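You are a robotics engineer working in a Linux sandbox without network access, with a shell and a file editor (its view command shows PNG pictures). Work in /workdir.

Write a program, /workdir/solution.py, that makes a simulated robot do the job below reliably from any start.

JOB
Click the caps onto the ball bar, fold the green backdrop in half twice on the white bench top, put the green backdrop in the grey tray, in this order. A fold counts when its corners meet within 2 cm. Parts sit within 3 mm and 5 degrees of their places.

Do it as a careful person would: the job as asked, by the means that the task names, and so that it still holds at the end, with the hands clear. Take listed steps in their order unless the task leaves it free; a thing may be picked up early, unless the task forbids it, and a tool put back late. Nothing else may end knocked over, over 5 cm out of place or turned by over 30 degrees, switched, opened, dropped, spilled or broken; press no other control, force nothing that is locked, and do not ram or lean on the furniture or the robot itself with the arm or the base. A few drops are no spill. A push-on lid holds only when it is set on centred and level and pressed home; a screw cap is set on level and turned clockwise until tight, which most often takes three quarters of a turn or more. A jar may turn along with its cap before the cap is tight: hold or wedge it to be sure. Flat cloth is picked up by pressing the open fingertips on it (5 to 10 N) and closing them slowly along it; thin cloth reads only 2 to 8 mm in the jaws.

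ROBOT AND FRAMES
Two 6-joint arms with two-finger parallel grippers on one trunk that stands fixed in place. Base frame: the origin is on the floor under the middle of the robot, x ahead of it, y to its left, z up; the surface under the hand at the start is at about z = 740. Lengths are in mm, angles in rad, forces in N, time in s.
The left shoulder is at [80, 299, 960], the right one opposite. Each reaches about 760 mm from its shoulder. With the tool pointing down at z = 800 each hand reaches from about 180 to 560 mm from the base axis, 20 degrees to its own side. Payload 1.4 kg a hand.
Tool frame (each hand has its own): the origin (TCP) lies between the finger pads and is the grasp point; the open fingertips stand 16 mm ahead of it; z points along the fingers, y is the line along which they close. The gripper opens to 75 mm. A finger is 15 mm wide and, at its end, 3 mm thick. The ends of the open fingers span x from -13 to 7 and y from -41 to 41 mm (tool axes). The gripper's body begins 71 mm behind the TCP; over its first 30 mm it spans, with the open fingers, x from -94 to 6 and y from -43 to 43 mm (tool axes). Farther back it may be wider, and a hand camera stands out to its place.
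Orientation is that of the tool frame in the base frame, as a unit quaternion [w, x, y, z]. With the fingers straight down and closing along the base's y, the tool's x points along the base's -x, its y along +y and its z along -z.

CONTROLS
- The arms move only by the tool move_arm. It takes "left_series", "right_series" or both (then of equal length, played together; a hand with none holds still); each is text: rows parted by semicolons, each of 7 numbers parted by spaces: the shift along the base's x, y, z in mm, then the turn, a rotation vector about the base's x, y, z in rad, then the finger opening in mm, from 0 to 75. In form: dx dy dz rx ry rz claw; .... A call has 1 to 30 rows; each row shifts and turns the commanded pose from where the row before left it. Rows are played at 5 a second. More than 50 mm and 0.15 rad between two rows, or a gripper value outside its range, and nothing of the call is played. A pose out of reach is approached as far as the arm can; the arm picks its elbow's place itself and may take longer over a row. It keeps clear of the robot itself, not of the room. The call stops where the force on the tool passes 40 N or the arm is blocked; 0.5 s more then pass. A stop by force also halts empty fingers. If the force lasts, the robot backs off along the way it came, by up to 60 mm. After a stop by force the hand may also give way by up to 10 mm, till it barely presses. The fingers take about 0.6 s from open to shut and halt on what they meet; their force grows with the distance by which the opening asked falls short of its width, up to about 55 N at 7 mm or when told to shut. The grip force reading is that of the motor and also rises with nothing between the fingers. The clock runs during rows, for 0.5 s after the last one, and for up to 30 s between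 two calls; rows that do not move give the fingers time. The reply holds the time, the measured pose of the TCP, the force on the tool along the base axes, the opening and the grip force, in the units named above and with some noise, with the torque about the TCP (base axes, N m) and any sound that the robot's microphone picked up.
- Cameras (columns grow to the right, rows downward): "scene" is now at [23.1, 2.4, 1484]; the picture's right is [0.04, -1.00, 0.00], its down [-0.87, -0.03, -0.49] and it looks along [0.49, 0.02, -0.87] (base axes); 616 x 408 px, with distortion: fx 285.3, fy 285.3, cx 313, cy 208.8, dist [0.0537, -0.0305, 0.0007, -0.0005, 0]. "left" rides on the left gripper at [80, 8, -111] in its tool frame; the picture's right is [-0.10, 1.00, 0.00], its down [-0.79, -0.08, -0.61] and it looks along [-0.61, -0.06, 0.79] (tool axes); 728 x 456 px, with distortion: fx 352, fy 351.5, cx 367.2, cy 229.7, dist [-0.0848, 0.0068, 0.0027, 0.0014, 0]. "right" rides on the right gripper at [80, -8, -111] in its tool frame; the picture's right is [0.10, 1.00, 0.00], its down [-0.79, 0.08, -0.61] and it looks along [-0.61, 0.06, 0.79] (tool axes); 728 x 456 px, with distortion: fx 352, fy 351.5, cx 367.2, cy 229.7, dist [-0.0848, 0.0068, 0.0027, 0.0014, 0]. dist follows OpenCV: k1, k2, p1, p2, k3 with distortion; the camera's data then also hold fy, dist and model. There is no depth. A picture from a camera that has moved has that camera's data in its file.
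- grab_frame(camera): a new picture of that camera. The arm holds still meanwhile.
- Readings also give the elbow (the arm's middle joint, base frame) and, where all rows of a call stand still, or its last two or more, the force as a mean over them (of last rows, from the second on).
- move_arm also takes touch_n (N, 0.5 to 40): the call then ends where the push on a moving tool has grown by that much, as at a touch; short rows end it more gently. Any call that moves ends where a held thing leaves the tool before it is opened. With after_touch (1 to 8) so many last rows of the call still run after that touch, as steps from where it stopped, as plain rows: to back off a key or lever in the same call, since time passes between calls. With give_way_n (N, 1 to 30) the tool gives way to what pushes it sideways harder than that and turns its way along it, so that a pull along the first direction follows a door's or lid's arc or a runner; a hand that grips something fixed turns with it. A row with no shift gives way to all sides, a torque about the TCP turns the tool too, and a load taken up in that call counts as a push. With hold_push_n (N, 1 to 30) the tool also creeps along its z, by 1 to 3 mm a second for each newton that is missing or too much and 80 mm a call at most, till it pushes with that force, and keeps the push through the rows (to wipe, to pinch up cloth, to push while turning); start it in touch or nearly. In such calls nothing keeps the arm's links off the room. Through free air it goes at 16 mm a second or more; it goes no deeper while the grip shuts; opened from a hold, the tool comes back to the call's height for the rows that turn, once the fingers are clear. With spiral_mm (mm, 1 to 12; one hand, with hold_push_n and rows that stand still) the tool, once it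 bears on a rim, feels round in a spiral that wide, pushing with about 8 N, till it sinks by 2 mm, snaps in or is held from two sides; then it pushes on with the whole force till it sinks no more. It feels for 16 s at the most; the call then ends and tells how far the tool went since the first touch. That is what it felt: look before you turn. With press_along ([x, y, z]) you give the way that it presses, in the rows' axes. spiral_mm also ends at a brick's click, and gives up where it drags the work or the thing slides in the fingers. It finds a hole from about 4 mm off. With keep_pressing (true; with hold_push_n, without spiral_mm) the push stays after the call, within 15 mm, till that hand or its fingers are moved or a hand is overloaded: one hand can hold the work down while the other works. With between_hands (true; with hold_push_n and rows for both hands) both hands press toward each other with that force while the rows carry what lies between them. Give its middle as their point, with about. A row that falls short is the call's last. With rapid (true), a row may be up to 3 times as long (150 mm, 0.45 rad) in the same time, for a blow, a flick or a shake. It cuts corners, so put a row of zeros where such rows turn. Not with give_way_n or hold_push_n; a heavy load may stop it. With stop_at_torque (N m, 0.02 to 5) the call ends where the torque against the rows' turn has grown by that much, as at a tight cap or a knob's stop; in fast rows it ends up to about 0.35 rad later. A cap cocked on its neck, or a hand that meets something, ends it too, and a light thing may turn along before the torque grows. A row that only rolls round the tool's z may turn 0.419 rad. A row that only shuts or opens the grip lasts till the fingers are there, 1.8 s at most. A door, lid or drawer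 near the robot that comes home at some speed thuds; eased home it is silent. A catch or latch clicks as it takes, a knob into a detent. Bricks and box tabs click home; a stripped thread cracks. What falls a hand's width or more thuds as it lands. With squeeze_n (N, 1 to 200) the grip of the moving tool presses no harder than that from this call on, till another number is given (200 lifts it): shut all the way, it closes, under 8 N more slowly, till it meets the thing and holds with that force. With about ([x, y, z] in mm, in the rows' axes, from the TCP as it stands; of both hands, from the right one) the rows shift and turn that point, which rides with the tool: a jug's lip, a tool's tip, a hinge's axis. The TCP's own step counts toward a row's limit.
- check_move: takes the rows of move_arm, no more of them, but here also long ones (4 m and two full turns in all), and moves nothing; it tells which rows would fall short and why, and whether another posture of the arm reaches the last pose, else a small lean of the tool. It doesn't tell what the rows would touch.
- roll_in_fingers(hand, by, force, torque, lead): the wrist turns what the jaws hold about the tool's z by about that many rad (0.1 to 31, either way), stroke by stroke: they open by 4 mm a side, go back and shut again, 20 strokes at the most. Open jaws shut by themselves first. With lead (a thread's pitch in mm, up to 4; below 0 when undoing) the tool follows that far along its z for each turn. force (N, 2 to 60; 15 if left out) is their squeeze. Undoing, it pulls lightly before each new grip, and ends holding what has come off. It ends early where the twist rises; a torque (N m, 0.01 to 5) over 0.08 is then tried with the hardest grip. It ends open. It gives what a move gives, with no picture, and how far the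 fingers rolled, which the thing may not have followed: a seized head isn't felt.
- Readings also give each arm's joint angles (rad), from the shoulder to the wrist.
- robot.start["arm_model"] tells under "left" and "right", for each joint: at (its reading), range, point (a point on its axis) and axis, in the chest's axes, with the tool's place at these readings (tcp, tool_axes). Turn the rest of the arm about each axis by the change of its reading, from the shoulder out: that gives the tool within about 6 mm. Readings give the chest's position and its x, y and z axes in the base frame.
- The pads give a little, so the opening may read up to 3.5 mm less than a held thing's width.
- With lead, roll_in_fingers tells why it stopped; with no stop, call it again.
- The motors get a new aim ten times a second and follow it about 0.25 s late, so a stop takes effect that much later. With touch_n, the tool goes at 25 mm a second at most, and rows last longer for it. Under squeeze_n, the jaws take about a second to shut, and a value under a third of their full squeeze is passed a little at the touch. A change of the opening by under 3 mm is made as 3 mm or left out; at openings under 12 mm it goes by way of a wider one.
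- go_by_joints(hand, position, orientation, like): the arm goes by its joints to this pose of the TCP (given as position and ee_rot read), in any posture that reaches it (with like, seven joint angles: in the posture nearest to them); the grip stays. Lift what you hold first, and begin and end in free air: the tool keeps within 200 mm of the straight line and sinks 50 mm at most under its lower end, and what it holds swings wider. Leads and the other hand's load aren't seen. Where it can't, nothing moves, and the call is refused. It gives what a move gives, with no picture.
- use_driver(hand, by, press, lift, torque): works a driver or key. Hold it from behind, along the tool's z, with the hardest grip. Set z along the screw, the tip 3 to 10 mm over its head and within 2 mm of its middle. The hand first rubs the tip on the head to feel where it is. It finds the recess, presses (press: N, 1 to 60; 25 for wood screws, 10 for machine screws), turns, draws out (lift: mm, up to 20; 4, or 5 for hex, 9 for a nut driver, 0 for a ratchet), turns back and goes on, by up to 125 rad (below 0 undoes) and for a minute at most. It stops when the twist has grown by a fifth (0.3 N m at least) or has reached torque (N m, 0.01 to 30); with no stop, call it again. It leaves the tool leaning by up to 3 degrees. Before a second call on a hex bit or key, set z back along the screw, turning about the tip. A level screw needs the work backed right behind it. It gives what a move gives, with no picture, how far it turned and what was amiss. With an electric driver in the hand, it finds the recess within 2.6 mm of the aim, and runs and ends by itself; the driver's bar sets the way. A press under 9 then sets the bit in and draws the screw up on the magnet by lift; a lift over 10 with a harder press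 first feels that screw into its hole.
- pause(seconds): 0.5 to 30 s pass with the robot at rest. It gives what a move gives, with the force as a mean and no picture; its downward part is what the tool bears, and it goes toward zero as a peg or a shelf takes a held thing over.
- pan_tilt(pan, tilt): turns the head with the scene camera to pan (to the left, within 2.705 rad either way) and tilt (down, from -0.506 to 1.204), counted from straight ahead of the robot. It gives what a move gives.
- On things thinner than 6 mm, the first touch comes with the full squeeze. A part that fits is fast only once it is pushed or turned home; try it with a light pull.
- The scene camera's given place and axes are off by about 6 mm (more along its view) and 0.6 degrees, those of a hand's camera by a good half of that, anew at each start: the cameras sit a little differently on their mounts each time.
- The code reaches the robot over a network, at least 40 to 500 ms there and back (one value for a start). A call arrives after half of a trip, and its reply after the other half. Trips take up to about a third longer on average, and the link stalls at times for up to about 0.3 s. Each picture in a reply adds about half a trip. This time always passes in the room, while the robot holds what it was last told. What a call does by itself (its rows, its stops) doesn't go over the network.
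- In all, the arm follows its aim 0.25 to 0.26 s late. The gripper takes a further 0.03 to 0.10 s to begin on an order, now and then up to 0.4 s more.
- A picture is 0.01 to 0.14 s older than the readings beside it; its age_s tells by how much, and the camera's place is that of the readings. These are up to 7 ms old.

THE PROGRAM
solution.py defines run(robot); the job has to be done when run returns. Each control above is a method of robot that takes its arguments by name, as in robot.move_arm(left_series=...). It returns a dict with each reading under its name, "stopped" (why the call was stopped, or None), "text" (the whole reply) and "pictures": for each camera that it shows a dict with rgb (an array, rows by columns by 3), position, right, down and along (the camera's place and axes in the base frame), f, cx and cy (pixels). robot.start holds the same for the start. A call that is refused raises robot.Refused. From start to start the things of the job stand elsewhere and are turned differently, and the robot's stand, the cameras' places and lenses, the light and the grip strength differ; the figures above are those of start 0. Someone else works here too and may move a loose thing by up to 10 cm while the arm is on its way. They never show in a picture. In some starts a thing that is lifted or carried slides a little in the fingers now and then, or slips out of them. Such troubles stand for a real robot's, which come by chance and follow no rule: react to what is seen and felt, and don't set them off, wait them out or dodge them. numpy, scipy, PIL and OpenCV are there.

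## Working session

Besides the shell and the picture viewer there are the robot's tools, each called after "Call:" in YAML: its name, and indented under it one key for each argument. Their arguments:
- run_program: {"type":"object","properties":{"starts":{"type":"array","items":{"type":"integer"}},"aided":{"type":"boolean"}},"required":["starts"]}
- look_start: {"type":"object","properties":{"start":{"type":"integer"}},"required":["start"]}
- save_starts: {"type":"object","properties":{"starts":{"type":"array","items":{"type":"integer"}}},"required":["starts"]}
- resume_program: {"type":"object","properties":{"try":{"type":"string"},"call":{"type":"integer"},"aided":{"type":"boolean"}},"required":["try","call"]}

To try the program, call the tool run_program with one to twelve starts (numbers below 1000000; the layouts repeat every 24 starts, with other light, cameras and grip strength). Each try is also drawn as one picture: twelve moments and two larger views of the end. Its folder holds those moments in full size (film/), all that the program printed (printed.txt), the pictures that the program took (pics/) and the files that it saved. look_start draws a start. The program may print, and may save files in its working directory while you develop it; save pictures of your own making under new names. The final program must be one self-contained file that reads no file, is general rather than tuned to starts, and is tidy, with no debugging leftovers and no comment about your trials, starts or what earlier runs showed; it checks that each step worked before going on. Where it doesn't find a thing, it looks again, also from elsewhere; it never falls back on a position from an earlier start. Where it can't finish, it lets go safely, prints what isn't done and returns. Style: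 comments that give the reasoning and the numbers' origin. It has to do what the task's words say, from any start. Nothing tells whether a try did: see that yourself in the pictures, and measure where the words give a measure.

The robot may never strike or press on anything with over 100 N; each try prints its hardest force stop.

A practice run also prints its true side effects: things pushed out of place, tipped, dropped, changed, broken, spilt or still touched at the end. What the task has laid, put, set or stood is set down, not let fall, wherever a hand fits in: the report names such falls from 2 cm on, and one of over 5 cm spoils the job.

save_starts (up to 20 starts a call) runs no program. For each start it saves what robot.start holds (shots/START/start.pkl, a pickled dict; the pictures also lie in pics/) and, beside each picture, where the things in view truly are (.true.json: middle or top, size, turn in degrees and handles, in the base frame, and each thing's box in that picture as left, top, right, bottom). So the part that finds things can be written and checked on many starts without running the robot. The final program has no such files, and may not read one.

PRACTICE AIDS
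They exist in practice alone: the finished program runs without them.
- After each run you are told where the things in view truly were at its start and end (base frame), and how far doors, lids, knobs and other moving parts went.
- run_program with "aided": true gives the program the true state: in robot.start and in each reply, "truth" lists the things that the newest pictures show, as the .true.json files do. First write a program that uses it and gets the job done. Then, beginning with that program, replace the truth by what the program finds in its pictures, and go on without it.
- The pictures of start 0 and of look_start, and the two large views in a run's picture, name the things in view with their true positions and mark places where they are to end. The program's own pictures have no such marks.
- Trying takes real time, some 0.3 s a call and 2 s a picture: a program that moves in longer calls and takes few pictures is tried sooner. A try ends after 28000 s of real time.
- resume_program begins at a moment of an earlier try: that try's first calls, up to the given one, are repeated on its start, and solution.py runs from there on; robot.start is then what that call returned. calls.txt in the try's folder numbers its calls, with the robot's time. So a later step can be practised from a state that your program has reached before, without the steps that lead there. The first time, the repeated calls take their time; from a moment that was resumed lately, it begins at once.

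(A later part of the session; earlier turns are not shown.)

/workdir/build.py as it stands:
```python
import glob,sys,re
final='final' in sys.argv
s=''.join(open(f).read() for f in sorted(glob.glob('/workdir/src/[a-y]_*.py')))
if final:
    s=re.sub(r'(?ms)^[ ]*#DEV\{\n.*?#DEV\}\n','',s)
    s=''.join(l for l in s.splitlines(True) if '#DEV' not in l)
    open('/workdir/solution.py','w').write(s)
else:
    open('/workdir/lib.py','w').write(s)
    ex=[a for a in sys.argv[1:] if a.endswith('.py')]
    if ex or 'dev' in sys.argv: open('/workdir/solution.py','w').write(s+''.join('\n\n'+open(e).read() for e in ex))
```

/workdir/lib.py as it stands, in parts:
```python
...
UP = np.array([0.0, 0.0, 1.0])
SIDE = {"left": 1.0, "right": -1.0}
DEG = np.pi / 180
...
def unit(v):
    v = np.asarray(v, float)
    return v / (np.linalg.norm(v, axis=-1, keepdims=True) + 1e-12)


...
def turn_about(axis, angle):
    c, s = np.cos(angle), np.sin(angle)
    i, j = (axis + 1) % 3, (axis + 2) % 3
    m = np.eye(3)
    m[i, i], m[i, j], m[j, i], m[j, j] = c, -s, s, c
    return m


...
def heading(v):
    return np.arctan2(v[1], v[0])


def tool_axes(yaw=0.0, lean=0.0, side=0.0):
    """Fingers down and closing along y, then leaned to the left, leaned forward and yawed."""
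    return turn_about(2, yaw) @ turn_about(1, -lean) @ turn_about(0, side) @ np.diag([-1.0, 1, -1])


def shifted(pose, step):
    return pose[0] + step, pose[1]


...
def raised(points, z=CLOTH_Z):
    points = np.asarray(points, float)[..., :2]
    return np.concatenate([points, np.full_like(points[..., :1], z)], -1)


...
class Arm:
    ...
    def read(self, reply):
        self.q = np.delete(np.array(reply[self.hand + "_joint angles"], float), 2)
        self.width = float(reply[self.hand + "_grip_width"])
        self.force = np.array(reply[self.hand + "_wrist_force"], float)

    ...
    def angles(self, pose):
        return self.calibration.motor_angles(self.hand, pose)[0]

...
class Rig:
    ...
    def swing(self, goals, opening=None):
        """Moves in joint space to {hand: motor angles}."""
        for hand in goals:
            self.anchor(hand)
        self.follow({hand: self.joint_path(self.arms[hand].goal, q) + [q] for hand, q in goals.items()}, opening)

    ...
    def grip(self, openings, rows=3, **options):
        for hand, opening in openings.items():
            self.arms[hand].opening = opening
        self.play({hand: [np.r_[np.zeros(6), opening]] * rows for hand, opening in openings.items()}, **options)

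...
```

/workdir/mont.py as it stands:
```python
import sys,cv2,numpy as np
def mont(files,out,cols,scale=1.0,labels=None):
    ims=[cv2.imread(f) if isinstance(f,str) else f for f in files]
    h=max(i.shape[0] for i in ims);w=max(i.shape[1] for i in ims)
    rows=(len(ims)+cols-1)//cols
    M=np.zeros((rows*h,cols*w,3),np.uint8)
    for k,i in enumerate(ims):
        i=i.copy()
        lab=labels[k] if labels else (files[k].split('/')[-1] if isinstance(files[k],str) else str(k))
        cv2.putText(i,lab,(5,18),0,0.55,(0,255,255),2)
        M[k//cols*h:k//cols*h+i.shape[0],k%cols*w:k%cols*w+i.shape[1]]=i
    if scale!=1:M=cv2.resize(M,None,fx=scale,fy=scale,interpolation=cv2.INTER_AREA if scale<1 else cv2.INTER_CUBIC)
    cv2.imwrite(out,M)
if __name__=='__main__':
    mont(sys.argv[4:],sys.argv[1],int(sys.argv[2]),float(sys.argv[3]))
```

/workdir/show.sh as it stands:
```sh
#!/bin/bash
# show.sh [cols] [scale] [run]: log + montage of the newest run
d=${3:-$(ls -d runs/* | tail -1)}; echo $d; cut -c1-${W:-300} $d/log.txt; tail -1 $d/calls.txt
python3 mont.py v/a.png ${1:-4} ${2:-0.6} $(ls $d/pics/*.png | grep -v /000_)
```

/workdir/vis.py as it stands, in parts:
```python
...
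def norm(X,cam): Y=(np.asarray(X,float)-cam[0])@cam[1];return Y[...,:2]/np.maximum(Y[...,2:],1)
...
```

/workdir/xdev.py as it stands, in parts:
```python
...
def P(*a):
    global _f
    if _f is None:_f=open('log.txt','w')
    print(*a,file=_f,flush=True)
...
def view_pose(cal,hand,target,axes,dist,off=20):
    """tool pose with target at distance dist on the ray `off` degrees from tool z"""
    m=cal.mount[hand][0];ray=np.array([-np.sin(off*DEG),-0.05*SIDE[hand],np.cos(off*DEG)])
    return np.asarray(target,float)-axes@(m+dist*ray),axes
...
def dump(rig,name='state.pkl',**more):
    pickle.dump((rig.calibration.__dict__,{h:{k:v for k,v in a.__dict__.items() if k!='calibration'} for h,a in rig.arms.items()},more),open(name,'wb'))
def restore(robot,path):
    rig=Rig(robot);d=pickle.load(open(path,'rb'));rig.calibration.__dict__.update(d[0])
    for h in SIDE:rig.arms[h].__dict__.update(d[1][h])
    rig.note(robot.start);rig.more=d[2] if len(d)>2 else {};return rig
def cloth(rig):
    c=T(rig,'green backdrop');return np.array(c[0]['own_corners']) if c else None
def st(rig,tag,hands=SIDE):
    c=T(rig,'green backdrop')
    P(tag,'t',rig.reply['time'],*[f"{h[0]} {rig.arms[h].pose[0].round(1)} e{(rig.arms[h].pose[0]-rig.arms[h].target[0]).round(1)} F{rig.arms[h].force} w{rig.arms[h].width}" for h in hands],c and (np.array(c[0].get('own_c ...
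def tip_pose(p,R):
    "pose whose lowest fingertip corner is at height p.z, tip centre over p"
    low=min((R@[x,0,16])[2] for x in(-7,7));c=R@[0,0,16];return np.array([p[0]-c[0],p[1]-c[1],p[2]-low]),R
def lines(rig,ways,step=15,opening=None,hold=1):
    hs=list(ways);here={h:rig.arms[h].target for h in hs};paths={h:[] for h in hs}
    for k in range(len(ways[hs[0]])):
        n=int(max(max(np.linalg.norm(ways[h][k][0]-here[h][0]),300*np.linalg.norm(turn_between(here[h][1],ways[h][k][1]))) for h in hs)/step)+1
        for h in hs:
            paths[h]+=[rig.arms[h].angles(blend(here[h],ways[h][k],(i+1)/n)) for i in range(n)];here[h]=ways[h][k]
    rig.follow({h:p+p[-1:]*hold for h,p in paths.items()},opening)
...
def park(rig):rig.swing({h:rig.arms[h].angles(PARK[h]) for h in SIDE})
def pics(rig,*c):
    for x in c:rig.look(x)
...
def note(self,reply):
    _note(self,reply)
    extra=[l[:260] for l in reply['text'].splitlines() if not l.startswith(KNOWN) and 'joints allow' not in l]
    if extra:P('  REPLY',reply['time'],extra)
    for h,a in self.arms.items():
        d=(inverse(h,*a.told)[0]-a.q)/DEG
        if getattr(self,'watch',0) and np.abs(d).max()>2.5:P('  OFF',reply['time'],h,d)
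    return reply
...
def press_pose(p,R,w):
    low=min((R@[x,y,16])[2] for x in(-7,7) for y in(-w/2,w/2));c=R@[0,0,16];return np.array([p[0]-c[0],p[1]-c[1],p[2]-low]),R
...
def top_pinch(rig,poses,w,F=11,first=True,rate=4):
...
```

```bash
cd /workdir && ./show.sh 4 0.55
```

```text
runs/033_start0
  REPLY 132.0 ['taken']
press t 145.6 r [392.4  32.5 762.7] e[-1.5 -0.1  2.4] F[ 0.5  0.1 16.2] w59.5 ([[468, 229, 741], [475, -159, 741], [476, -157, 742], [470, 226, 744]], 745.0, 0.51)
shut t 154.2 r [391.8  37.5 763.2] e[-2.1  4.9  2.9] F[ 0.5  0.2 16. ] w3.4 ([[465, 209, 741], [470, -139, 741], [475, -124, 742], [466, 205, 744]], 773.0, 0.44)
  REPLY 157.7 ['right hand out of reach, approached as far as the arm can: row 14 (row 14: joint 4 at its end (1 is at the shoulder); short by 7.0 mm and 0.0 rad)']
97 157.7 s move_arm
```

View /workdir/v/a.png

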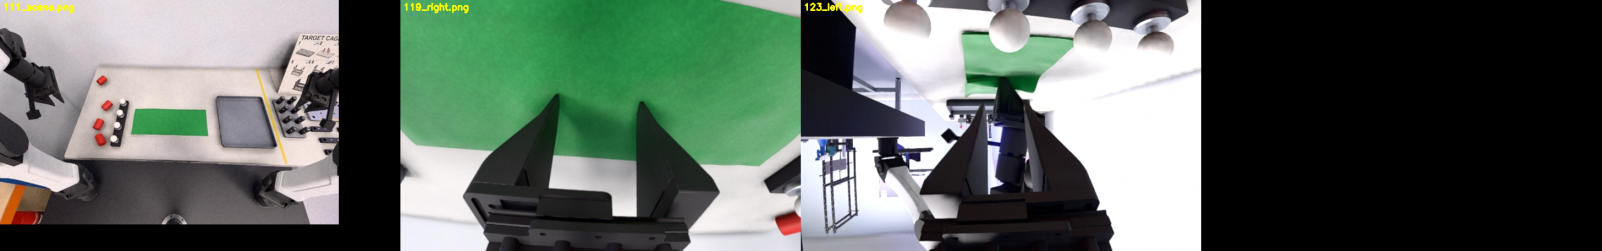

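```bash
cd /workdir && cat >> xdev.py <<'E'
def variant(L):
    import os
    n=int(open('/workdir/cnt').read()) if os.path.exists('/workdir/cnt') else 0
    open('/workdir/cnt','w').write(str(n+1));P('VARIANT',n,L[n%len(L)]);return L[n%len(L)]
E
cat > x16.py <<'E'
def run(robot):
    w,F,m,rate=variant([(70,11,60,4),(70,6,70,4),(70,17,70,4),(50,11,60,4),(60,11,77,8),(75,11,45,4)])
    rig=restore(robot,'/workdir/runs/029_start0/state.pkl');cal=rig.calibration
    C=cloth(rig);h='right';a=rig.arms[h];v=unit(C[0]+C[3]-C[1]-C[2]);v[2]=0;u=np.cross(v,UP)
    g=raised((C.mean(0))-m*u,742);pose=press_pose(g,tool_axes(heading(u),10*DEG),w)
    rig.swing({'left':rig.arms['left'].angles(view_pose(cal,'left',[400,30,830],tool_axes(-75*DEG,35*DEG),400,off=30))})
    top_pinch(rig,{h:pose},w,F,rate=rate)
    def at(y,z,side,lean=10):return tip_pose(np.array([g[0],y,741+z]),tool_axes(0,lean*DEG,side*DEG))
    lines(rig,{h:[at(g[1]+20,120,0,15),at(g[1]+40,210,0,25)]});st(rig,'hang',[h]);pics(rig,'left')
    lines(rig,{h:[at(g[1]+10,180,0,20),at(g[1]-30,150,10,15),at(g[1]-135,30,25),at(g[1]-160,8,35)]},step=15);st(rig,'down',[h])
    rig.grip({h:30},rows=1)
    lines(rig,{h:[shifted(a.target,np.array([0,-30,25.])),shifted(a.target,np.array([0,-30,90.]))]});pics(rig,'left')
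    park(rig);rig.note(robot.pause(seconds=.5));st(rig,'end',[]);dump(rig);pics(rig,'scene')
E
rm -f cnt; python3 build.py xdev.py x16.py
cat > sn.sh <<'E'
#!/bin/bash
# sn.sh N cols scale pattern: logs + montage of the newest N runs
ds=$(ls -d runs/* | tail -$1); for d in $ds; do echo $d; grep -v "'taken'" $d/log.txt | cut -c1-${W:-240}; done
python3 mont.py v/a.png ${2:-4} ${3:-0.5} $(for d in $ds; do ls $d/pics/*.png | grep -v /000_ | grep -E "${4:-.}" | tail -${K:-100}; done)
E
chmod +x sn.sh
```

```text
(no output)
```

Call:
resume_program:
  try: "029_start0"
  call: 86
  aided: true

```text
start 0: the program ran to its end; ended at 172 s after 19 calls; force stops 0; side effects: none; picture: runs/034_start0/film.png
truly, at the start (base frame, mm): sphere cap middle [653.0, 451.0, 759.0], turned -31.0 degrees; sphere cap middle [361.0, 394.0, 759.0], turned 169.0 degrees; sphere cap middle [281.0, 362.0, 759.0], turned -144.0 degrees; sphere cap middle [476.0, 379.0, 759.0], turned 149.0 degrees; green backdrop middle [440.0, 44.0, 741.0], its own corners [[278.0, 225.0, 741.0], [296.0, -154.0, 741.0], [604.0, -137.0, 741.0], [582.0, 241.0, 742.0]], 98% lying open; white bench top top [498.0, -295.0, 740.0], turned -90.0 degrees; tray top [412.0, -342.0, 744.0], turned -90.0 degrees; ball bar middle [383.0, 290.0, 771.0], turned -90.0 degrees; grey tray middle [412.0, -342.0, 752.0], turned -90.0 degrees
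truly, at the end (base frame, mm): sphere cap middle [653.0, 451.0, 759.0], turned -31.0 degrees; sphere cap middle [361.0, 394.0, 759.0], turned 169.0 degrees; sphere cap middle [281.0, 362.0, 759.0], turned -144.0 degrees; sphere cap middle [476.0, 379.0, 759.0], turned 149.0 degrees; green backdrop middle [396.0, -50.0, 746.0], its own corners [[447.0, 51.0, 742.0], [476.0, 49.0, 743.0], [484.0, 24.0, 741.0], [451.0, 45.0, 746.0]], 28% lying open; white bench top top [498.0, -295.0, 740.0], turned -90.0 degrees; tray top [412.0, -342.0, 744.0], turned -90.0 degrees; hexagon post middle [351.0, -546.0, 776.0], turned -90.0 degrees; hexagon post middle [409.0, -546.0, 776.0], turned -90.0 degrees; hexagon post middle [351.0, -604.0, 776.0], turned -90.0 degrees; hexagon post middle [467.0, -546.0, 776.0], turned -90.0 degrees; grey tray middle [412.0, -342.0, 752.0], turned -90.0 degrees; ball bar middle [383.0, 290.0, 771.0], turned -90.0 degrees; hexagon post middle [409.0, -604.0, 776.0], turned -90.0 degrees; post holder middle [438.0, -575.0, 747.0], turned -90.0 degrees; hexagon post middle [467.0, -604.0, 776.0], turned -90.0 degrees
```

Call:
resume_program:
  try: "029_start0"
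  call: 86
  aided: true

```text
start 0: the program ran to its end; ended at 174 s after 20 calls; force stops 0; side effects: none; picture: runs/035_start0/film.png
truly, at the start (base frame, mm): sphere cap middle [653.0, 451.0, 759.0], turned -31.0 degrees; sphere cap middle [361.0, 394.0, 759.0], turned 169.0 degrees; sphere cap middle [281.0, 362.0, 759.0], turned -144.0 degrees; sphere cap middle [476.0, 379.0, 759.0], turned 149.0 degrees; green backdrop middle [440.0, 44.0, 741.0], its own corners [[278.0, 225.0, 741.0], [296.0, -154.0, 741.0], [604.0, -137.0, 741.0], [582.0, 241.0, 742.0]], 98% lying open; white bench top top [498.0, -295.0, 740.0], turned -90.0 degrees; tray top [412.0, -342.0, 744.0], turned -90.0 degrees; ball bar middle [383.0, 290.0, 771.0], turned -90.0 degrees; grey tray middle [412.0, -342.0, 752.0], turned -90.0 degrees
truly, at the end (base frame, mm): sphere cap middle [653.0, 451.0, 759.0], turned -31.0 degrees; sphere cap middle [361.0, 394.0, 759.0], turned 169.0 degrees; sphere cap middle [281.0, 362.0, 759.0], turned -144.0 degrees; sphere cap middle [476.0, 379.0, 759.0], turned 149.0 degrees; green backdrop middle [388.0, -52.0, 748.0], its own corners [[448.0, 48.0, 743.0], [452.0, 48.0, 741.0], [480.0, -27.0, 741.0], [448.0, 47.0, 746.0]], 26% lying open; white bench top top [498.0, -295.0, 740.0], turned -90.0 degrees; tray top [412.0, -342.0, 744.0], turned -90.0 degrees; hexagon post middle [351.0, -546.0, 776.0], turned -90.0 degrees; hexagon post middle [409.0, -546.0, 776.0], turned -90.0 degrees; hexagon post middle [351.0, -604.0, 776.0], turned -90.0 degrees; hexagon post middle [467.0, -546.0, 776.0], turned -90.0 degrees; grey tray middle [412.0, -342.0, 752.0], turned -90.0 degrees; ball bar middle [383.0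, 290.0, 771.0], turned -90.0 degrees; hexagon post middle [409.0, -604.0, 776.0], turned -90.0 degrees; post holder middle [438.0, -575.0, 747.0], turned -90.0 degrees; hexagon post middle [467.0, -604.0, 776.0], turned -90.0 degrees
```

Call:
resume_program:
  try: "029_start0"
  call: 86
  aided: true

```text
start 0: the program ran to its end; ended at 173 s after 20 calls; force stops 0; side effects: none; picture: runs/036_start0/film.png
truly, at the start (base frame, mm): sphere cap middle [653.0, 451.0, 759.0], turned -31.0 degrees; sphere cap middle [361.0, 394.0, 759.0], turned 169.0 degrees; sphere cap middle [281.0, 362.0, 759.0], turned -144.0 degrees; sphere cap middle [476.0, 379.0, 759.0], turned 149.0 degrees; green backdrop middle [440.0, 44.0, 741.0], its own corners [[278.0, 225.0, 741.0], [296.0, -154.0, 741.0], [604.0, -137.0, 741.0], [582.0, 241.0, 742.0]], 98% lying open; white bench top top [498.0, -295.0, 740.0], turned -90.0 degrees; tray top [412.0, -342.0, 744.0], turned -90.0 degrees; ball bar middle [383.0, 290.0, 771.0], turned -90.0 degrees; grey tray middle [412.0, -342.0, 752.0], turned -90.0 degrees
truly, at the end (base frame, mm): sphere cap middle [653.0, 451.0, 759.0], turned -31.0 degrees; sphere cap middle [361.0, 394.0, 759.0], turned 169.0 degrees; sphere cap middle [281.0, 362.0, 759.0], turned -144.0 degrees; sphere cap middle [476.0, 379.0, 759.0], turned 149.0 degrees; green backdrop middle [399.0, -52.0, 746.0], its own corners [[477.0, 35.0, 744.0], [480.0, 29.0, 744.0], [493.0, 17.0, 741.0], [475.0, 35.0, 747.0]], 26% lying open; white bench top top [498.0, -295.0, 740.0], turned -90.0 degrees; tray top [412.0, -342.0, 744.0], turned -90.0 degrees; hexagon post middle [351.0, -546.0, 776.0], turned -90.0 degrees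; hexagon post middle [409.0, -546.0, 776.0], turned -90.0 degrees; hexagon post middle [351.0, -604.0, 776.0], turned -90.0 degrees; hexagon post middle [467.0, -546.0, 776.0], turned -90.0 degrees; grey tray middle [412.0, -342.0, 752.0], turned -90.0 degrees; ball bar middle [383.0, 290.0, 771.0], turned -90.0 degrees; hexagon post middle [409.0, -604.0, 776.0], turned -90.0 degrees; post holder middle [438.0, -575.0, 747.0], turned -90.0 degrees; hexagon post middle [467.0, -604.0, 776.0], turned -90.0 degrees
```

```bash
cd /workdir && K=3 ./sn.sh 3 3 0.6 'left|scene'
```

```text
runs/034_start0
VARIANT 0 (70, 11, 60, 4)
press t 148.0 r [410.3  33.  763.1] e[-0.5  0.2  2.7] F[-1.7 -3.3 15.1] w69.7 ([[468, 230, 741], [475, -159, 741], [476, -157, 742], [470, 226, 744]], 745.0, 0.51)
shut t 153.0 r [410.6  35.5 763.1] e[-0.3  2.7  2.7] F[ 1.2 -0.1 15.3] w3.1 ([[475, 201, 741], [480, -131, 741], [484, -120, 742], [476, 198, 744]], 773.0, 0.44)
hang t 157.0 r [406.8  74.8 971.5] e[-0.1  1.6  2. ] F[-6.6 -9.8 -3.9] w3.1 ([[489, 68, 796], [513, 58, 801], [501, 42, 810], [492, 72, 804]], 989.0, 0.07)
down t 162.3 r [ 406.6 -133.9  765.4] e[-3.3  0.1  1.4] F[0.6 0.8 4.3] w3.1 ([[447, 50, 742], [476, 49, 743], [484, 23, 741], [451, 45, 746]], 797.0, 0.25)
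end t 171.9 ([[447, 51, 742], [476, 49, 743], [484, 24, 741], [451, 45, 746]], 764.0, 0.28)
runs/035_start0
VARIANT 1 (70, 6, 70, 4)
press t 148.1 r [400.5  32.1 764.1] e[-0.4 -0.6  3.8] F[ 2.1  1.5 10.5] w69.7 ([[468, 230, 741], [475, -159, 741], [476, -157, 742], [470, 226, 744]], 745.0, 0.51)
  REPLY 152.2 ['stopped in row 14 (right hand): the held thing left the tool; the commanded pose is now the measured one']
shut t 153.6 r [400.2  34.7 764.4] e[-0.1  0.4  0.6] F[-1.4 -1.8  2.4] w3.1 ([[468, 202, 741], [476, -132, 741], [478, -125, 742], [469, 199, 744]], 774.0, 0.44)
hang t 157.4 r [393.7  74.6 967.8] e[-3.1  1.5 -1.6] F[ -6.8 -11.5  -4.5] w3.1 ([[483, 90, 791], [490, 87, 786], [496, 56, 804], [488, 105, 801]], 984.0, 0.07)
down t 162.7 r [ 394.6 -133.9  764.3] e[-5.2  0.4  0.4] F[-0.5  0.7  4.6] w3.1 ([[448, 48, 743], [452, 48, 741], [480, -27, 741], [447, 47, 746]], 772.0, 0.25)
end t 173.6 ([[448, 48, 743], [452, 48, 741], [480, -27, 741], [448, 47, 746]], 760.0, 0.26)
runs/036_start0
VARIANT 2 (70, 17, 70, 4)
press t 148.0 r [399.2  34.4 761.8] e[-1.7  1.7  1.5] F[-1.5 -2.  20.7] w69.7 ([[468, 229, 741], [475, -159, 741], [476, -157, 742], [470, 226, 744]], 745.0, 0.51)
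  REPLY 152.1 ['stopped in row 14 (right hand): the held thing left the tool; the commanded pose is now the measured one']
shut t 153.3 r [399.9  35.7 764.3] e[-0.2 -0.1  0. ] F[ 0.1 -1.1  1.6] w3.4 ([[470, 200, 741], [480, -126, 741], [480, -124, 743], [471, 197, 744]], 778.0, 0.43)
hang t 157.1 r [393.6  74.2 957.3] e[ -3.2   1.2 -12.1] F[-3.3 -6.9 -3.1] w3.4 ([[501, 105, 791], [503, 89, 795], [500, 31, 802], [499, 115, 799]], 977.0, 0.07)
down t 162.3 r [ 394.9 -134.2  762.7] e[-4.9  0.1 -1.2] F[0.9 1.  5.4] w3.4 ([[477, 35, 744], [480, 29, 744], [493, 16, 741], [475, 35, 748]], 772.0, 0.25)
end t 172.8 ([[477, 35, 744], [480, 29, 744], [493, 17, 741], [475, 35, 747]], 771.0, 0.26)
```

View /workdir/v/a.png

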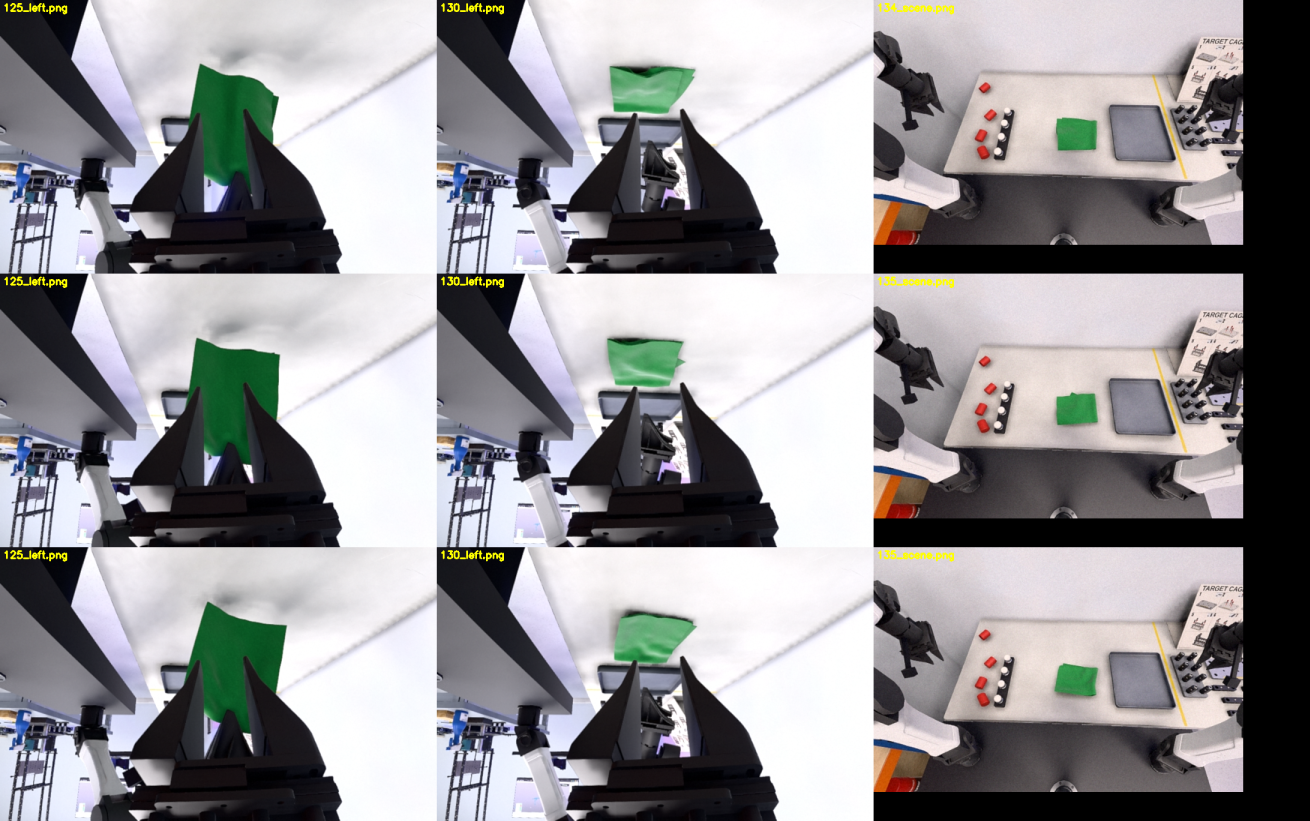

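```bash
cd /workdir && cat > x17.py <<'E'
def tipat(p,R):
    low=min((R@[x,y,16])[2] for x in(-7,7) for y in(-4,4));c=R@[0,0,16];return np.array([p[0]-c[0],p[1]-c[1],p[2]-low]),R
def RR(lean,side,yaw=0):return turn_about(2,yaw)@turn_about(0,side*DEG)@turn_about(1,-lean*DEG)@np.diag([-1.,1,-1])
def run(robot):
    rig=restore(robot,'/workdir/runs/029_start0/state.pkl');cal=rig.calibration
    C=cloth(rig);r=rig.arms['right'];l=rig.arms['left'];v=unit(C[0]+C[3]-C[1]-C[2]);v[2]=0;u=np.cross(v,UP);yaw=heading(u)
    gf=raised(C.mean(0)-18*u,742);gn=gf-122*u
    top_pinch(rig,{'right':press_pose(gf,RR(15,0,yaw),60)},60,12);pics(rig,'right')
    lines(rig,{'right':[tipat(gf+4*UP,RR(15,10,yaw)),tipat(gf+4*UP,RR(10,50,yaw))]});st(rig,'lean');pics(rig,'right')
    pose=press_pose(gn,RR(15,0,yaw),50)
    rig.swing({'left':l.angles(shifted(pose,np.array([0,70,90])))},opening=50)
    lines(rig,{'left':[shifted(pose,45*UP)]});pics(rig,'left')
    top_pinch(rig,{'left':pose},50,8,first=False);pics(rig,'left','right');dump(rig,'held.pkl')
    def at(y,z,ls,rs,ll=15,rl=10):return {'left':tipat(np.array([gn[0],y,741+z]),RR(ll,ls)),'right':tipat(np.array([gf[0],y,741+z]),RR(rl,rs))}
    def go(*W,step=15):lines(rig,{h:[w[h] for w in W] for h in SIDE},step=step)
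    y=gf[1]
    go(at(y,40,-10,45),at(y+30,120,-15,40),at(y+60,185,-15,40));st(rig,'hang');pics(rig,'left','right','scene')
    go(at(y+20,150,-10,45),at(y-100,35,-5,50),at(y-130,10,0,50));st(rig,'down');pics(rig,'left','right')
    rig.grip({h:25 for h in SIDE},rows=1)
    lines(rig,{h:[shifted(rig.arms[h].target,np.array([0,-35,4.])),shifted(rig.arms[h].target,np.array([0,-45,70.]))] for h in SIDE});st(rig,'up');pics(rig,'left')
    lines(rig,{h:[shifted(rig.arms[h].target,np.array([0,80*SIDE[h],40.]))] for h in SIDE});pics(rig,'left')
    park(rig);rig.note(robot.pause(seconds=.5));st(rig,'end',[]);dump(rig);pics(rig,'scene')
E
python3 build.py xdev.py x17.py
```

```text
(no output)
```

Call:
resume_program:
  try: "029_start0"
  call: 86
  aided: true

```text
start 0: the program ran to its end; ended at 199 s after 40 calls; force stops 0; side effects: none; picture: runs/037_start0/film.png
truly, at the start (base frame, mm): sphere cap middle [653.0, 451.0, 759.0], turned -31.0 degrees; sphere cap middle [361.0, 394.0, 759.0], turned 169.0 degrees; sphere cap middle [281.0, 362.0, 759.0], turned -144.0 degrees; sphere cap middle [476.0, 379.0, 759.0], turned 149.0 degrees; green backdrop middle [440.0, 44.0, 741.0], its own corners [[278.0, 225.0, 741.0], [296.0, -154.0, 741.0], [604.0, -137.0, 741.0], [582.0, 241.0, 742.0]], 98% lying open; white bench top top [498.0, -295.0, 740.0], turned -90.0 degrees; tray top [412.0, -342.0, 744.0], turned -90.0 degrees; ball bar middle [383.0, 290.0, 771.0], turned -90.0 degrees; grey tray middle [412.0, -342.0, 752.0], turned -90.0 degrees
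truly, at the end (base frame, mm): sphere cap middle [653.0, 451.0, 759.0], turned -31.0 degrees; sphere cap middle [361.0, 394.0, 759.0], turned 169.0 degrees; sphere cap middle [281.0, 362.0, 759.0], turned -144.0 degrees; sphere cap middle [476.0, 379.0, 759.0], turned 149.0 degrees; green backdrop middle [395.0, -24.0, 744.0], its own corners [[465.0, 74.0, 741.0], [431.0, 56.0, 741.0], [444.0, 68.0, 741.0], [466.0, 72.0, 749.0]], 27% lying open; white bench top top [498.0, -295.0, 740.0], turned -90.0 degrees; tray top [412.0, -342.0, 744.0], turned -90.0 degrees; hexagon post middle [351.0, -546.0, 776.0], turned -90.0 degrees; hexagon post middle [409.0, -546.0, 776.0], turned -90.0 degrees; hexagon post middle [351.0, -604.0, 776.0], turned -90.0 degrees; hexagon post middle [467.0, -546.0, 776.0], turned -90.0 degrees; grey tray middle [412.0, -342.0, 752.0], turned -90.0 degrees; ball bar middle [383.0, 290.0, 771.0], turned -90.0 degrees; hexagon post middle [409.0, -604.0, 776.0], turned -90.0 degrees; post holder middle [438.0, -575.0, 747.0], turned -90.0 degrees; hexagon post middle [467.0, -604.0, 776.0], turned -90.0 degrees
```

```bash
cd /workdir && ./sn.sh 1 4 0.55
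```

```text
runs/037_start0
press t 142.6 r [448.8  34.6 763.2] e[-2.7  1.3  2.5] F[ 0.8 -0.8 15.1] w59.5 ([[468, 229, 741], [475, -159, 741], [476, -157, 742], [470, 226, 744]], 747.0, 0.51)
shut t 151.2 r [450.1  35.1 762.8] e[-1.4  1.8  2.1] F[ 1.6  0.6 16.7] w4.1 ([[490, 199, 741], [493, -131, 741], [497, -124, 742], [491, 195, 744]], 770.0, 0.46)
lean t 156.1 l [ 331.6  440.9 1001.3] e[ 1.1  0.8 -0.1] F[-3.3 -2.9 -2.2] w29.9 r [451.6  24.2 765.2] e[0.5 0.2 4.3] F[0.5 0.7 4. ] w4.1 ([[490, 200, 741], [494, -131, 741], [501, -117, 741], [491, 196, 744]], 770.0, 0.46)
press t 169.0 l [322.9  34.8 757.9] e[-6.   1.1 -2.3] F[ 0.5  0.4 12.4] w49.6 ([[490, 200, 741], [493, -131, 741], [501, -117, 741], [491, 196, 744]], 770.0, 0.46)
shut t 177.2 l [322.6  28.  757.6] e[-6.3 -5.7 -2.7] F[-0.5  0.1 11.2] w4.4 ([[472, 203, 741], [474, -135, 741], [483, -121, 741], [473, 199, 744]], 770.0, 0.43)
hang t 181.4 l [328.2  98.2 942. ] e[-0.2  0.3 -1. ] F[-0.5 -2.2 -4.8] w4.1 r [454.5  84.5 941. ] e[ 1.6  1.1 -1.9] F[-7.6 -3.9 -2.9] w4.1 ([[486, 104, 765], [453, 110, 741], [470, 95, 756], [485, 133, 773]], 953.0, 0.07)
down t 186.3 l [329.9 -99.  774.1] e[ 0.2 -3.   3.8] F[-4.9 10.2  0.4] w4.1 r [ 448.7 -106.9  766. ] e[-2.7 -0.9  0.2] F[-0.6  0.9  3.2] w4.1 ([[466, 74, 741], [431, 55, 741], [445, 67, 741], [466, 71, 750]], 782.0, 0.24)
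up t 190.3 l [ 331.  -142.6  846.4] e[ 0.  -1.4  3.9] F[-5.9 12.4 -1.9] w25.2 r [ 451.8 -148.5  831.4] e[ 1.   1.2 -3.1] F[-1.1  1.3 -2.8] w25.2 ([[465, 74, 741], [431, 56, 741], [444, 68, 741], [466, 72, 749]], 760.0, 0.27)
end t 198.7 ([[465, 74, 741], [431, 56, 741], [444, 68, 741], [466, 72, 749]], 760.0, 0.27)
```

View /workdir/v/a.png

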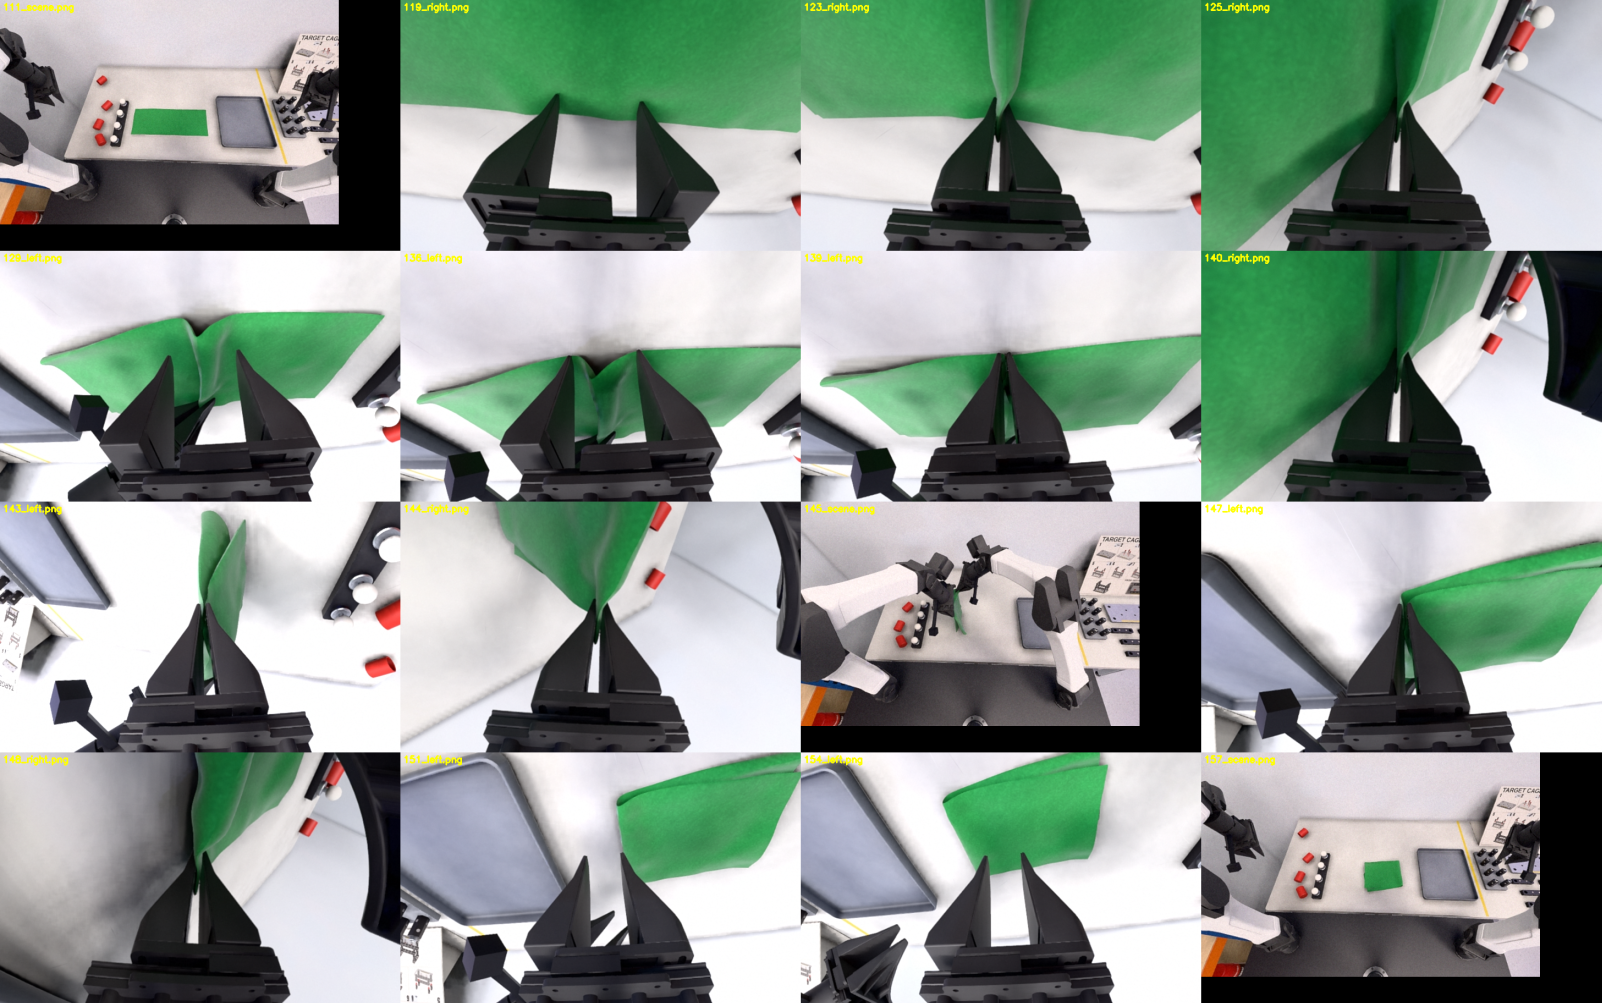

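```bash
cd /workdir && sed -n 86,130p runs/037_start0/calls.txt | tr '\n' ';'; cat > x18.py <<'E'
def tipat(p,R):
    low=min((R@[x,y,16])[2] for x in(-7,7) for y in(-4,4));c=R@[0,0,16];return np.array([p[0]-c[0],p[1]-c[1],p[2]-low]),R
def RR(lean,side,yaw=0):return turn_about(2,yaw)@turn_about(0,side*DEG)@turn_about(1,-lean*DEG)@np.diag([-1.,1,-1])
def run(robot):
    rig=restore(robot,'/workdir/runs/037_start0/held.pkl');cal=rig.calibration
    r=rig.arms['right'];l=rig.arms['left'];tip=lambda a:a.pose[0]+16*a.pose[1][:,2]
    gf=tip(r);gn=tip(l);P(gf,gn)
    def at(y,z,ls,rs,ll=15,rl=10):return {'left':tipat(np.array([gn[0],y,741+z]),RR(ll,ls)),'right':tipat(np.array([gf[0],y,741+z]),RR(rl,rs))}
    def go(*W,step=15):lines(rig,{h:[w[h] for w in W] for h in SIDE},step=step)
    y=gf[1]
    for z in(20,50,90,130,170,205,205):
        go(at(y,z,-15,35));rig.note(robot.pause(seconds=.5));C=cloth(rig)
        P(z,tip(r),tip(l),C.astype(int).tolist(),np.linalg.norm(C-tip(r),axis=1).round(),np.linalg.norm(C-tip(l),axis=1).round())
        if z in(50,205):pics(rig,'left','right')
E
python3 build.py xdev.py x18.py
```

```text
86 132.0 s grab_frame;87 136.2 s move_arm;88 137.9 s move_arm;89 138.9 s move_arm;90 139.9 s move_arm;91 140.8 s move_arm;92 142.6 s move_arm;93 142.7 s grab_frame;94 145.7 s move_arm;95 151.2 s move_arm;96 151.3 s grab_frame;97 156.1 s move_arm;98 156.2 s grab_frame;99 160.4 s move_arm;100 162.5 s move_arm;101 162.5 s grab_frame;102 164.4 s move_arm;103 165.3 s move_arm;104 166.3 s move_arm;105 167.2 s move_arm;106 169.0 s move_arm;107 169.1 s grab_frame;108 171.7 s move_arm;109 177.2 s move_arm;110 177.3 s grab_frame;111 177.4 s grab_frame;112 181.4 s move_arm;113 181.5 s grab_frame;114 181.6 s grab_frame;115 181.7 s grab_frame;116 186.3 s move_arm;117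 186.4 s grab_frame;118 186.5 s grab_frame;119 187.9 s move_arm;120 190.3 s move_arm;121 190.4 s grab_frame;122 192.4 s move_arm;123 192.4 s grab_frame;124 197.7 s move_arm;125 198.7 s pause;126 198.8 s grab_frame;
```

Call:
resume_program:
  try: "037_start0"
  call: 111
  aided: true

```text
start 0: the program ran to its end; ended at 196 s after 20 calls; force stops 0; side effects: bd cloth is still touched; picture: runs/038_start0/film.png
truly, at the start (base frame, mm): sphere cap middle [653.0, 451.0, 759.0], turned -31.0 degrees; sphere cap middle [361.0, 394.0, 759.0], turned 169.0 degrees; sphere cap middle [281.0, 362.0, 759.0], turned -144.0 degrees; sphere cap middle [476.0, 379.0, 759.0], turned 149.0 degrees; green backdrop middle [440.0, 44.0, 741.0], its own corners [[278.0, 225.0, 741.0], [296.0, -154.0, 741.0], [604.0, -137.0, 741.0], [582.0, 241.0, 742.0]], 98% lying open; white bench top top [498.0, -295.0, 740.0], turned -90.0 degrees; tray top [412.0, -342.0, 744.0], turned -90.0 degrees; ball bar middle [383.0, 290.0, 771.0], turned -90.0 degrees; grey tray middle [412.0, -342.0, 752.0], turned -90.0 degrees
truly, at the end (base frame, mm): sphere cap middle [653.0, 451.0, 759.0], turned -31.0 degrees; sphere cap middle [361.0, 394.0, 759.0], turned 169.0 degrees; sphere cap middle [281.0, 362.0, 759.0], turned -144.0 degrees; sphere cap middle [476.0, 379.0, 759.0], turned 149.0 degrees; green backdrop middle [397.0, 42.0, 869.0], its own corners [[473.0, 48.0, 777.0], [441.0, 49.0, 757.0], [458.0, 35.0, 771.0], [474.0, 55.0, 785.0]], 5% lying open; white bench top top [498.0, -295.0, 740.0], turned -90.0 degrees; tray top [412.0, -342.0, 744.0], turned -90.0 degrees; ball bar middle [383.0, 290.0, 771.0], turned -90.0 degrees; grey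 tray middle [412.0, -342.0, 752.0], turned -90.0 degrees
```

```bash
cd /workdir && ./sn.sh 1 3 0.7
```

```text
runs/038_start0
[454.68  35.42 754.77] [326.58  27.68 742.06]
20 [449.74  35.53 755.02] [322.55  38.03 758.46] [[475, 203, 741], [461, -132, 741], [471, -119, 741], [475, 199, 744]] [170. 168. 157. 166.] [225. 220. 217. 222.]
50 [451.48  35.4  785.23] [327.22  35.15 792.27] [[468, 190, 741], [461, -122, 741], [470, -109, 741], [469, 186, 744]] [162. 164. 152. 157.] [215. 213. 209. 213.]
90 [452.24  35.75 825.67] [327.54  34.89 832.38] [[465, 162, 741], [460, -88, 741], [469, -75, 741], [466, 159, 744]] [153. 150. 140. 148.] [208. 202. 201. 206.]
130 [452.95  34.93 866.58] [327.65  34.8  871.91] [[469, 117, 741], [461, -45, 741], [469, -32, 741], [470, 114, 743]] [151. 149. 143. 148.] [209. 203. 204. 208.]
170 [453.25  35.1  906.27] [327.66  34.79 911.95] [[474, 33, 742], [448, 0, 741], [460, 14, 741], [473, 53, 749]] [166. 169. 167. 160.] [224. 212. 217. 219.]
205 [454.98  34.25 940.09] [328.62  35.01 946.76] [[473, 49, 776], [441, 50, 756], [458, 36, 770], [473, 55, 784]] [166. 185. 170. 158.] [224. 222. 219. 218.]
205 [455.4   34.49 941.69] [328.67  34.96 947.95] [[473, 48, 777], [441, 49, 756], [458, 35, 771], [474, 55, 785]] [166. 187. 171. 159.] [224. 223. 219. 219.]
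```

View /workdir/v/a.png

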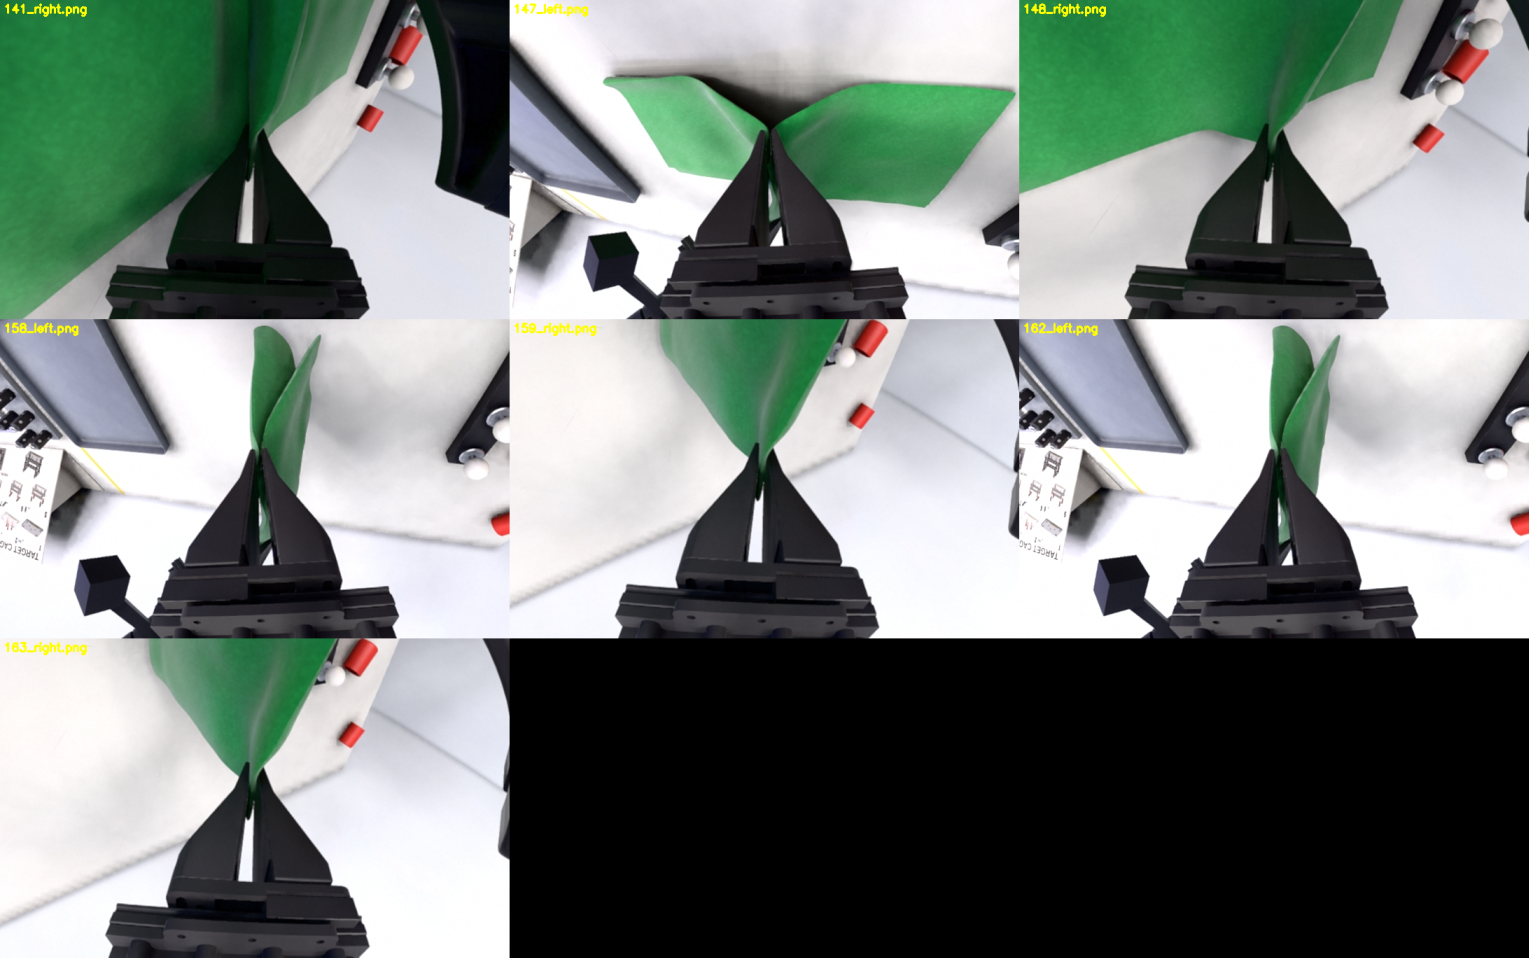

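```bash
cd /workdir
cat >> xdev.py <<'E'
def tipat(p,R):
    low=min((R@[x,y,16])[2] for x in(-7,7) for y in(-4,4));c=R@[0,0,16];return np.array([p[0]-c[0],p[1]-c[1],p[2]-low]),R
def RR(lean,side,yaw=0):return turn_about(2,yaw)@turn_about(0,side*DEG)@turn_about(1,-lean*DEG)@np.diag([-1.,1,-1])
def tip(a):return a.pose[0]+16*a.pose[1][:,2]
E
cat > x19.py <<'E'
def run(robot):
    rig=restore(robot,'/workdir/runs/017_start0/state.pkl');cal=rig.calibration
    C=cloth(rig);w=40;L=308
    u=unit(C[2]+C[3]-C[0]-C[1]);u[2]=0;v=np.cross(UP,u);yaw=heading(u)
    def R(h,lean,yaw=0):return turn_about(1,-lean*DEG)@tool_axes(yaw-SIDE[h]*np.pi/2)
    g={h:raised(C[0 if h=='left' else 1]+L/2*u-SIDE[h]*v*14) for h in SIDE}
    top_pinch(rig,{h:press_pose(g[h],R(h,0,yaw),w) for h in SIDE},w)
    span=np.linalg.norm(rig.arms['left'].pose[0]-rig.arms['right'].pose[0])-2;y0=62;x0=362
    def at(x,z,lean):return {h:tip_pose(np.array([x,y0+SIDE[h]*span/2,741+z]),R(h,lean)) for h in SIDE}
    def go(*W,step=20):lines(rig,{h:[w[h] for w in W] for h in SIDE},step=step)
    lines(rig,{h:[shifted(rig.arms[h].target,30*UP)] for h in SIDE})
    go(at(x0+L/2,L/2,15),at(x0+L/2+10,L/2+5,15));st(rig,'hang')
    go(at(x0+L/2-30,L/2-30,15),at(x0+25,25,25))
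    go(at(x0,8,35),step=10);st(rig,'down')
    rig.grip({h:30 for h in SIDE},rows=1)
    lines(rig,{h:[shifted(rig.arms[h].target,np.array([-25,0,25.])),shifted(rig.arms[h].target,np.array([-25,0,90.]))] for h in SIDE})
    park(rig);rig.note(robot.pause(seconds=.5));st(rig,'end');dump(rig);pics(rig,'scene')
E
python3 build.py xdev.py x19.py
```

```text
(no output)
```

Call:
resume_program:
  try: "017_start0"
  call: 55
  aided: true

```text
start 0: the program ran to its end; ended at 133 s after 22 calls; force stops 0; side effects: none; picture: runs/039_start0/film.png
truly, at the start (base frame, mm): sphere cap middle [653.0, 451.0, 759.0], turned -31.0 degrees; sphere cap middle [361.0, 394.0, 759.0], turned 169.0 degrees; sphere cap middle [281.0, 362.0, 759.0], turned -144.0 degrees; sphere cap middle [476.0, 379.0, 759.0], turned 149.0 degrees; green backdrop middle [440.0, 44.0, 741.0], its own corners [[278.0, 225.0, 741.0], [296.0, -154.0, 741.0], [604.0, -137.0, 741.0], [582.0, 241.0, 742.0]], 98% lying open; white bench top top [498.0, -295.0, 740.0], turned -90.0 degrees; tray top [412.0, -342.0, 744.0], turned -90.0 degrees; ball bar middle [383.0, 290.0, 771.0], turned -90.0 degrees; grey tray middle [412.0, -342.0, 752.0], turned -90.0 degrees
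truly, at the end (base frame, mm): sphere cap middle [653.0, 451.0, 759.0], turned -31.0 degrees; sphere cap middle [361.0, 394.0, 759.0], turned 169.0 degrees; sphere cap middle [281.0, 362.0, 759.0], turned -144.0 degrees; sphere cap middle [476.0, 379.0, 759.0], turned 149.0 degrees; green backdrop middle [428.0, 63.0, 741.0], its own corners [[495.0, 258.0, 741.0], [503.0, -130.0, 741.0], [504.0, -129.0, 742.0], [496.0, 255.0, 743.0]], 50% lying open; white bench top top [498.0, -295.0, 740.0], turned -90.0 degrees; tray top [412.0, -342.0, 744.0], turned -90.0 degrees; hexagon post middle [351.0, -546.0, 776.0], turned -90.0 degrees; hexagon post middle [409.0, -546.0, 776.0], turned -90.0 degrees; hexagon post middle [351.0, -604.0, 776.0], turned -90.0 degrees; hexagon post middle [467.0, -546.0, 776.0], turned -90.0 degrees; grey tray middle [412.0, -342.0, 752.0], turned -90.0 degrees; ball bar middle [383.0, 290.0, 771.0], turned -90.0 degrees; hexagon post middle [409.0, -604.0, 776.0], turned -90.0 degrees; post holder middle [438.0, -575.0, 747.0], turned -90.0 degrees; hexagon post middle [467.0, -604.0, 776.0], turned -90.0 degrees
```

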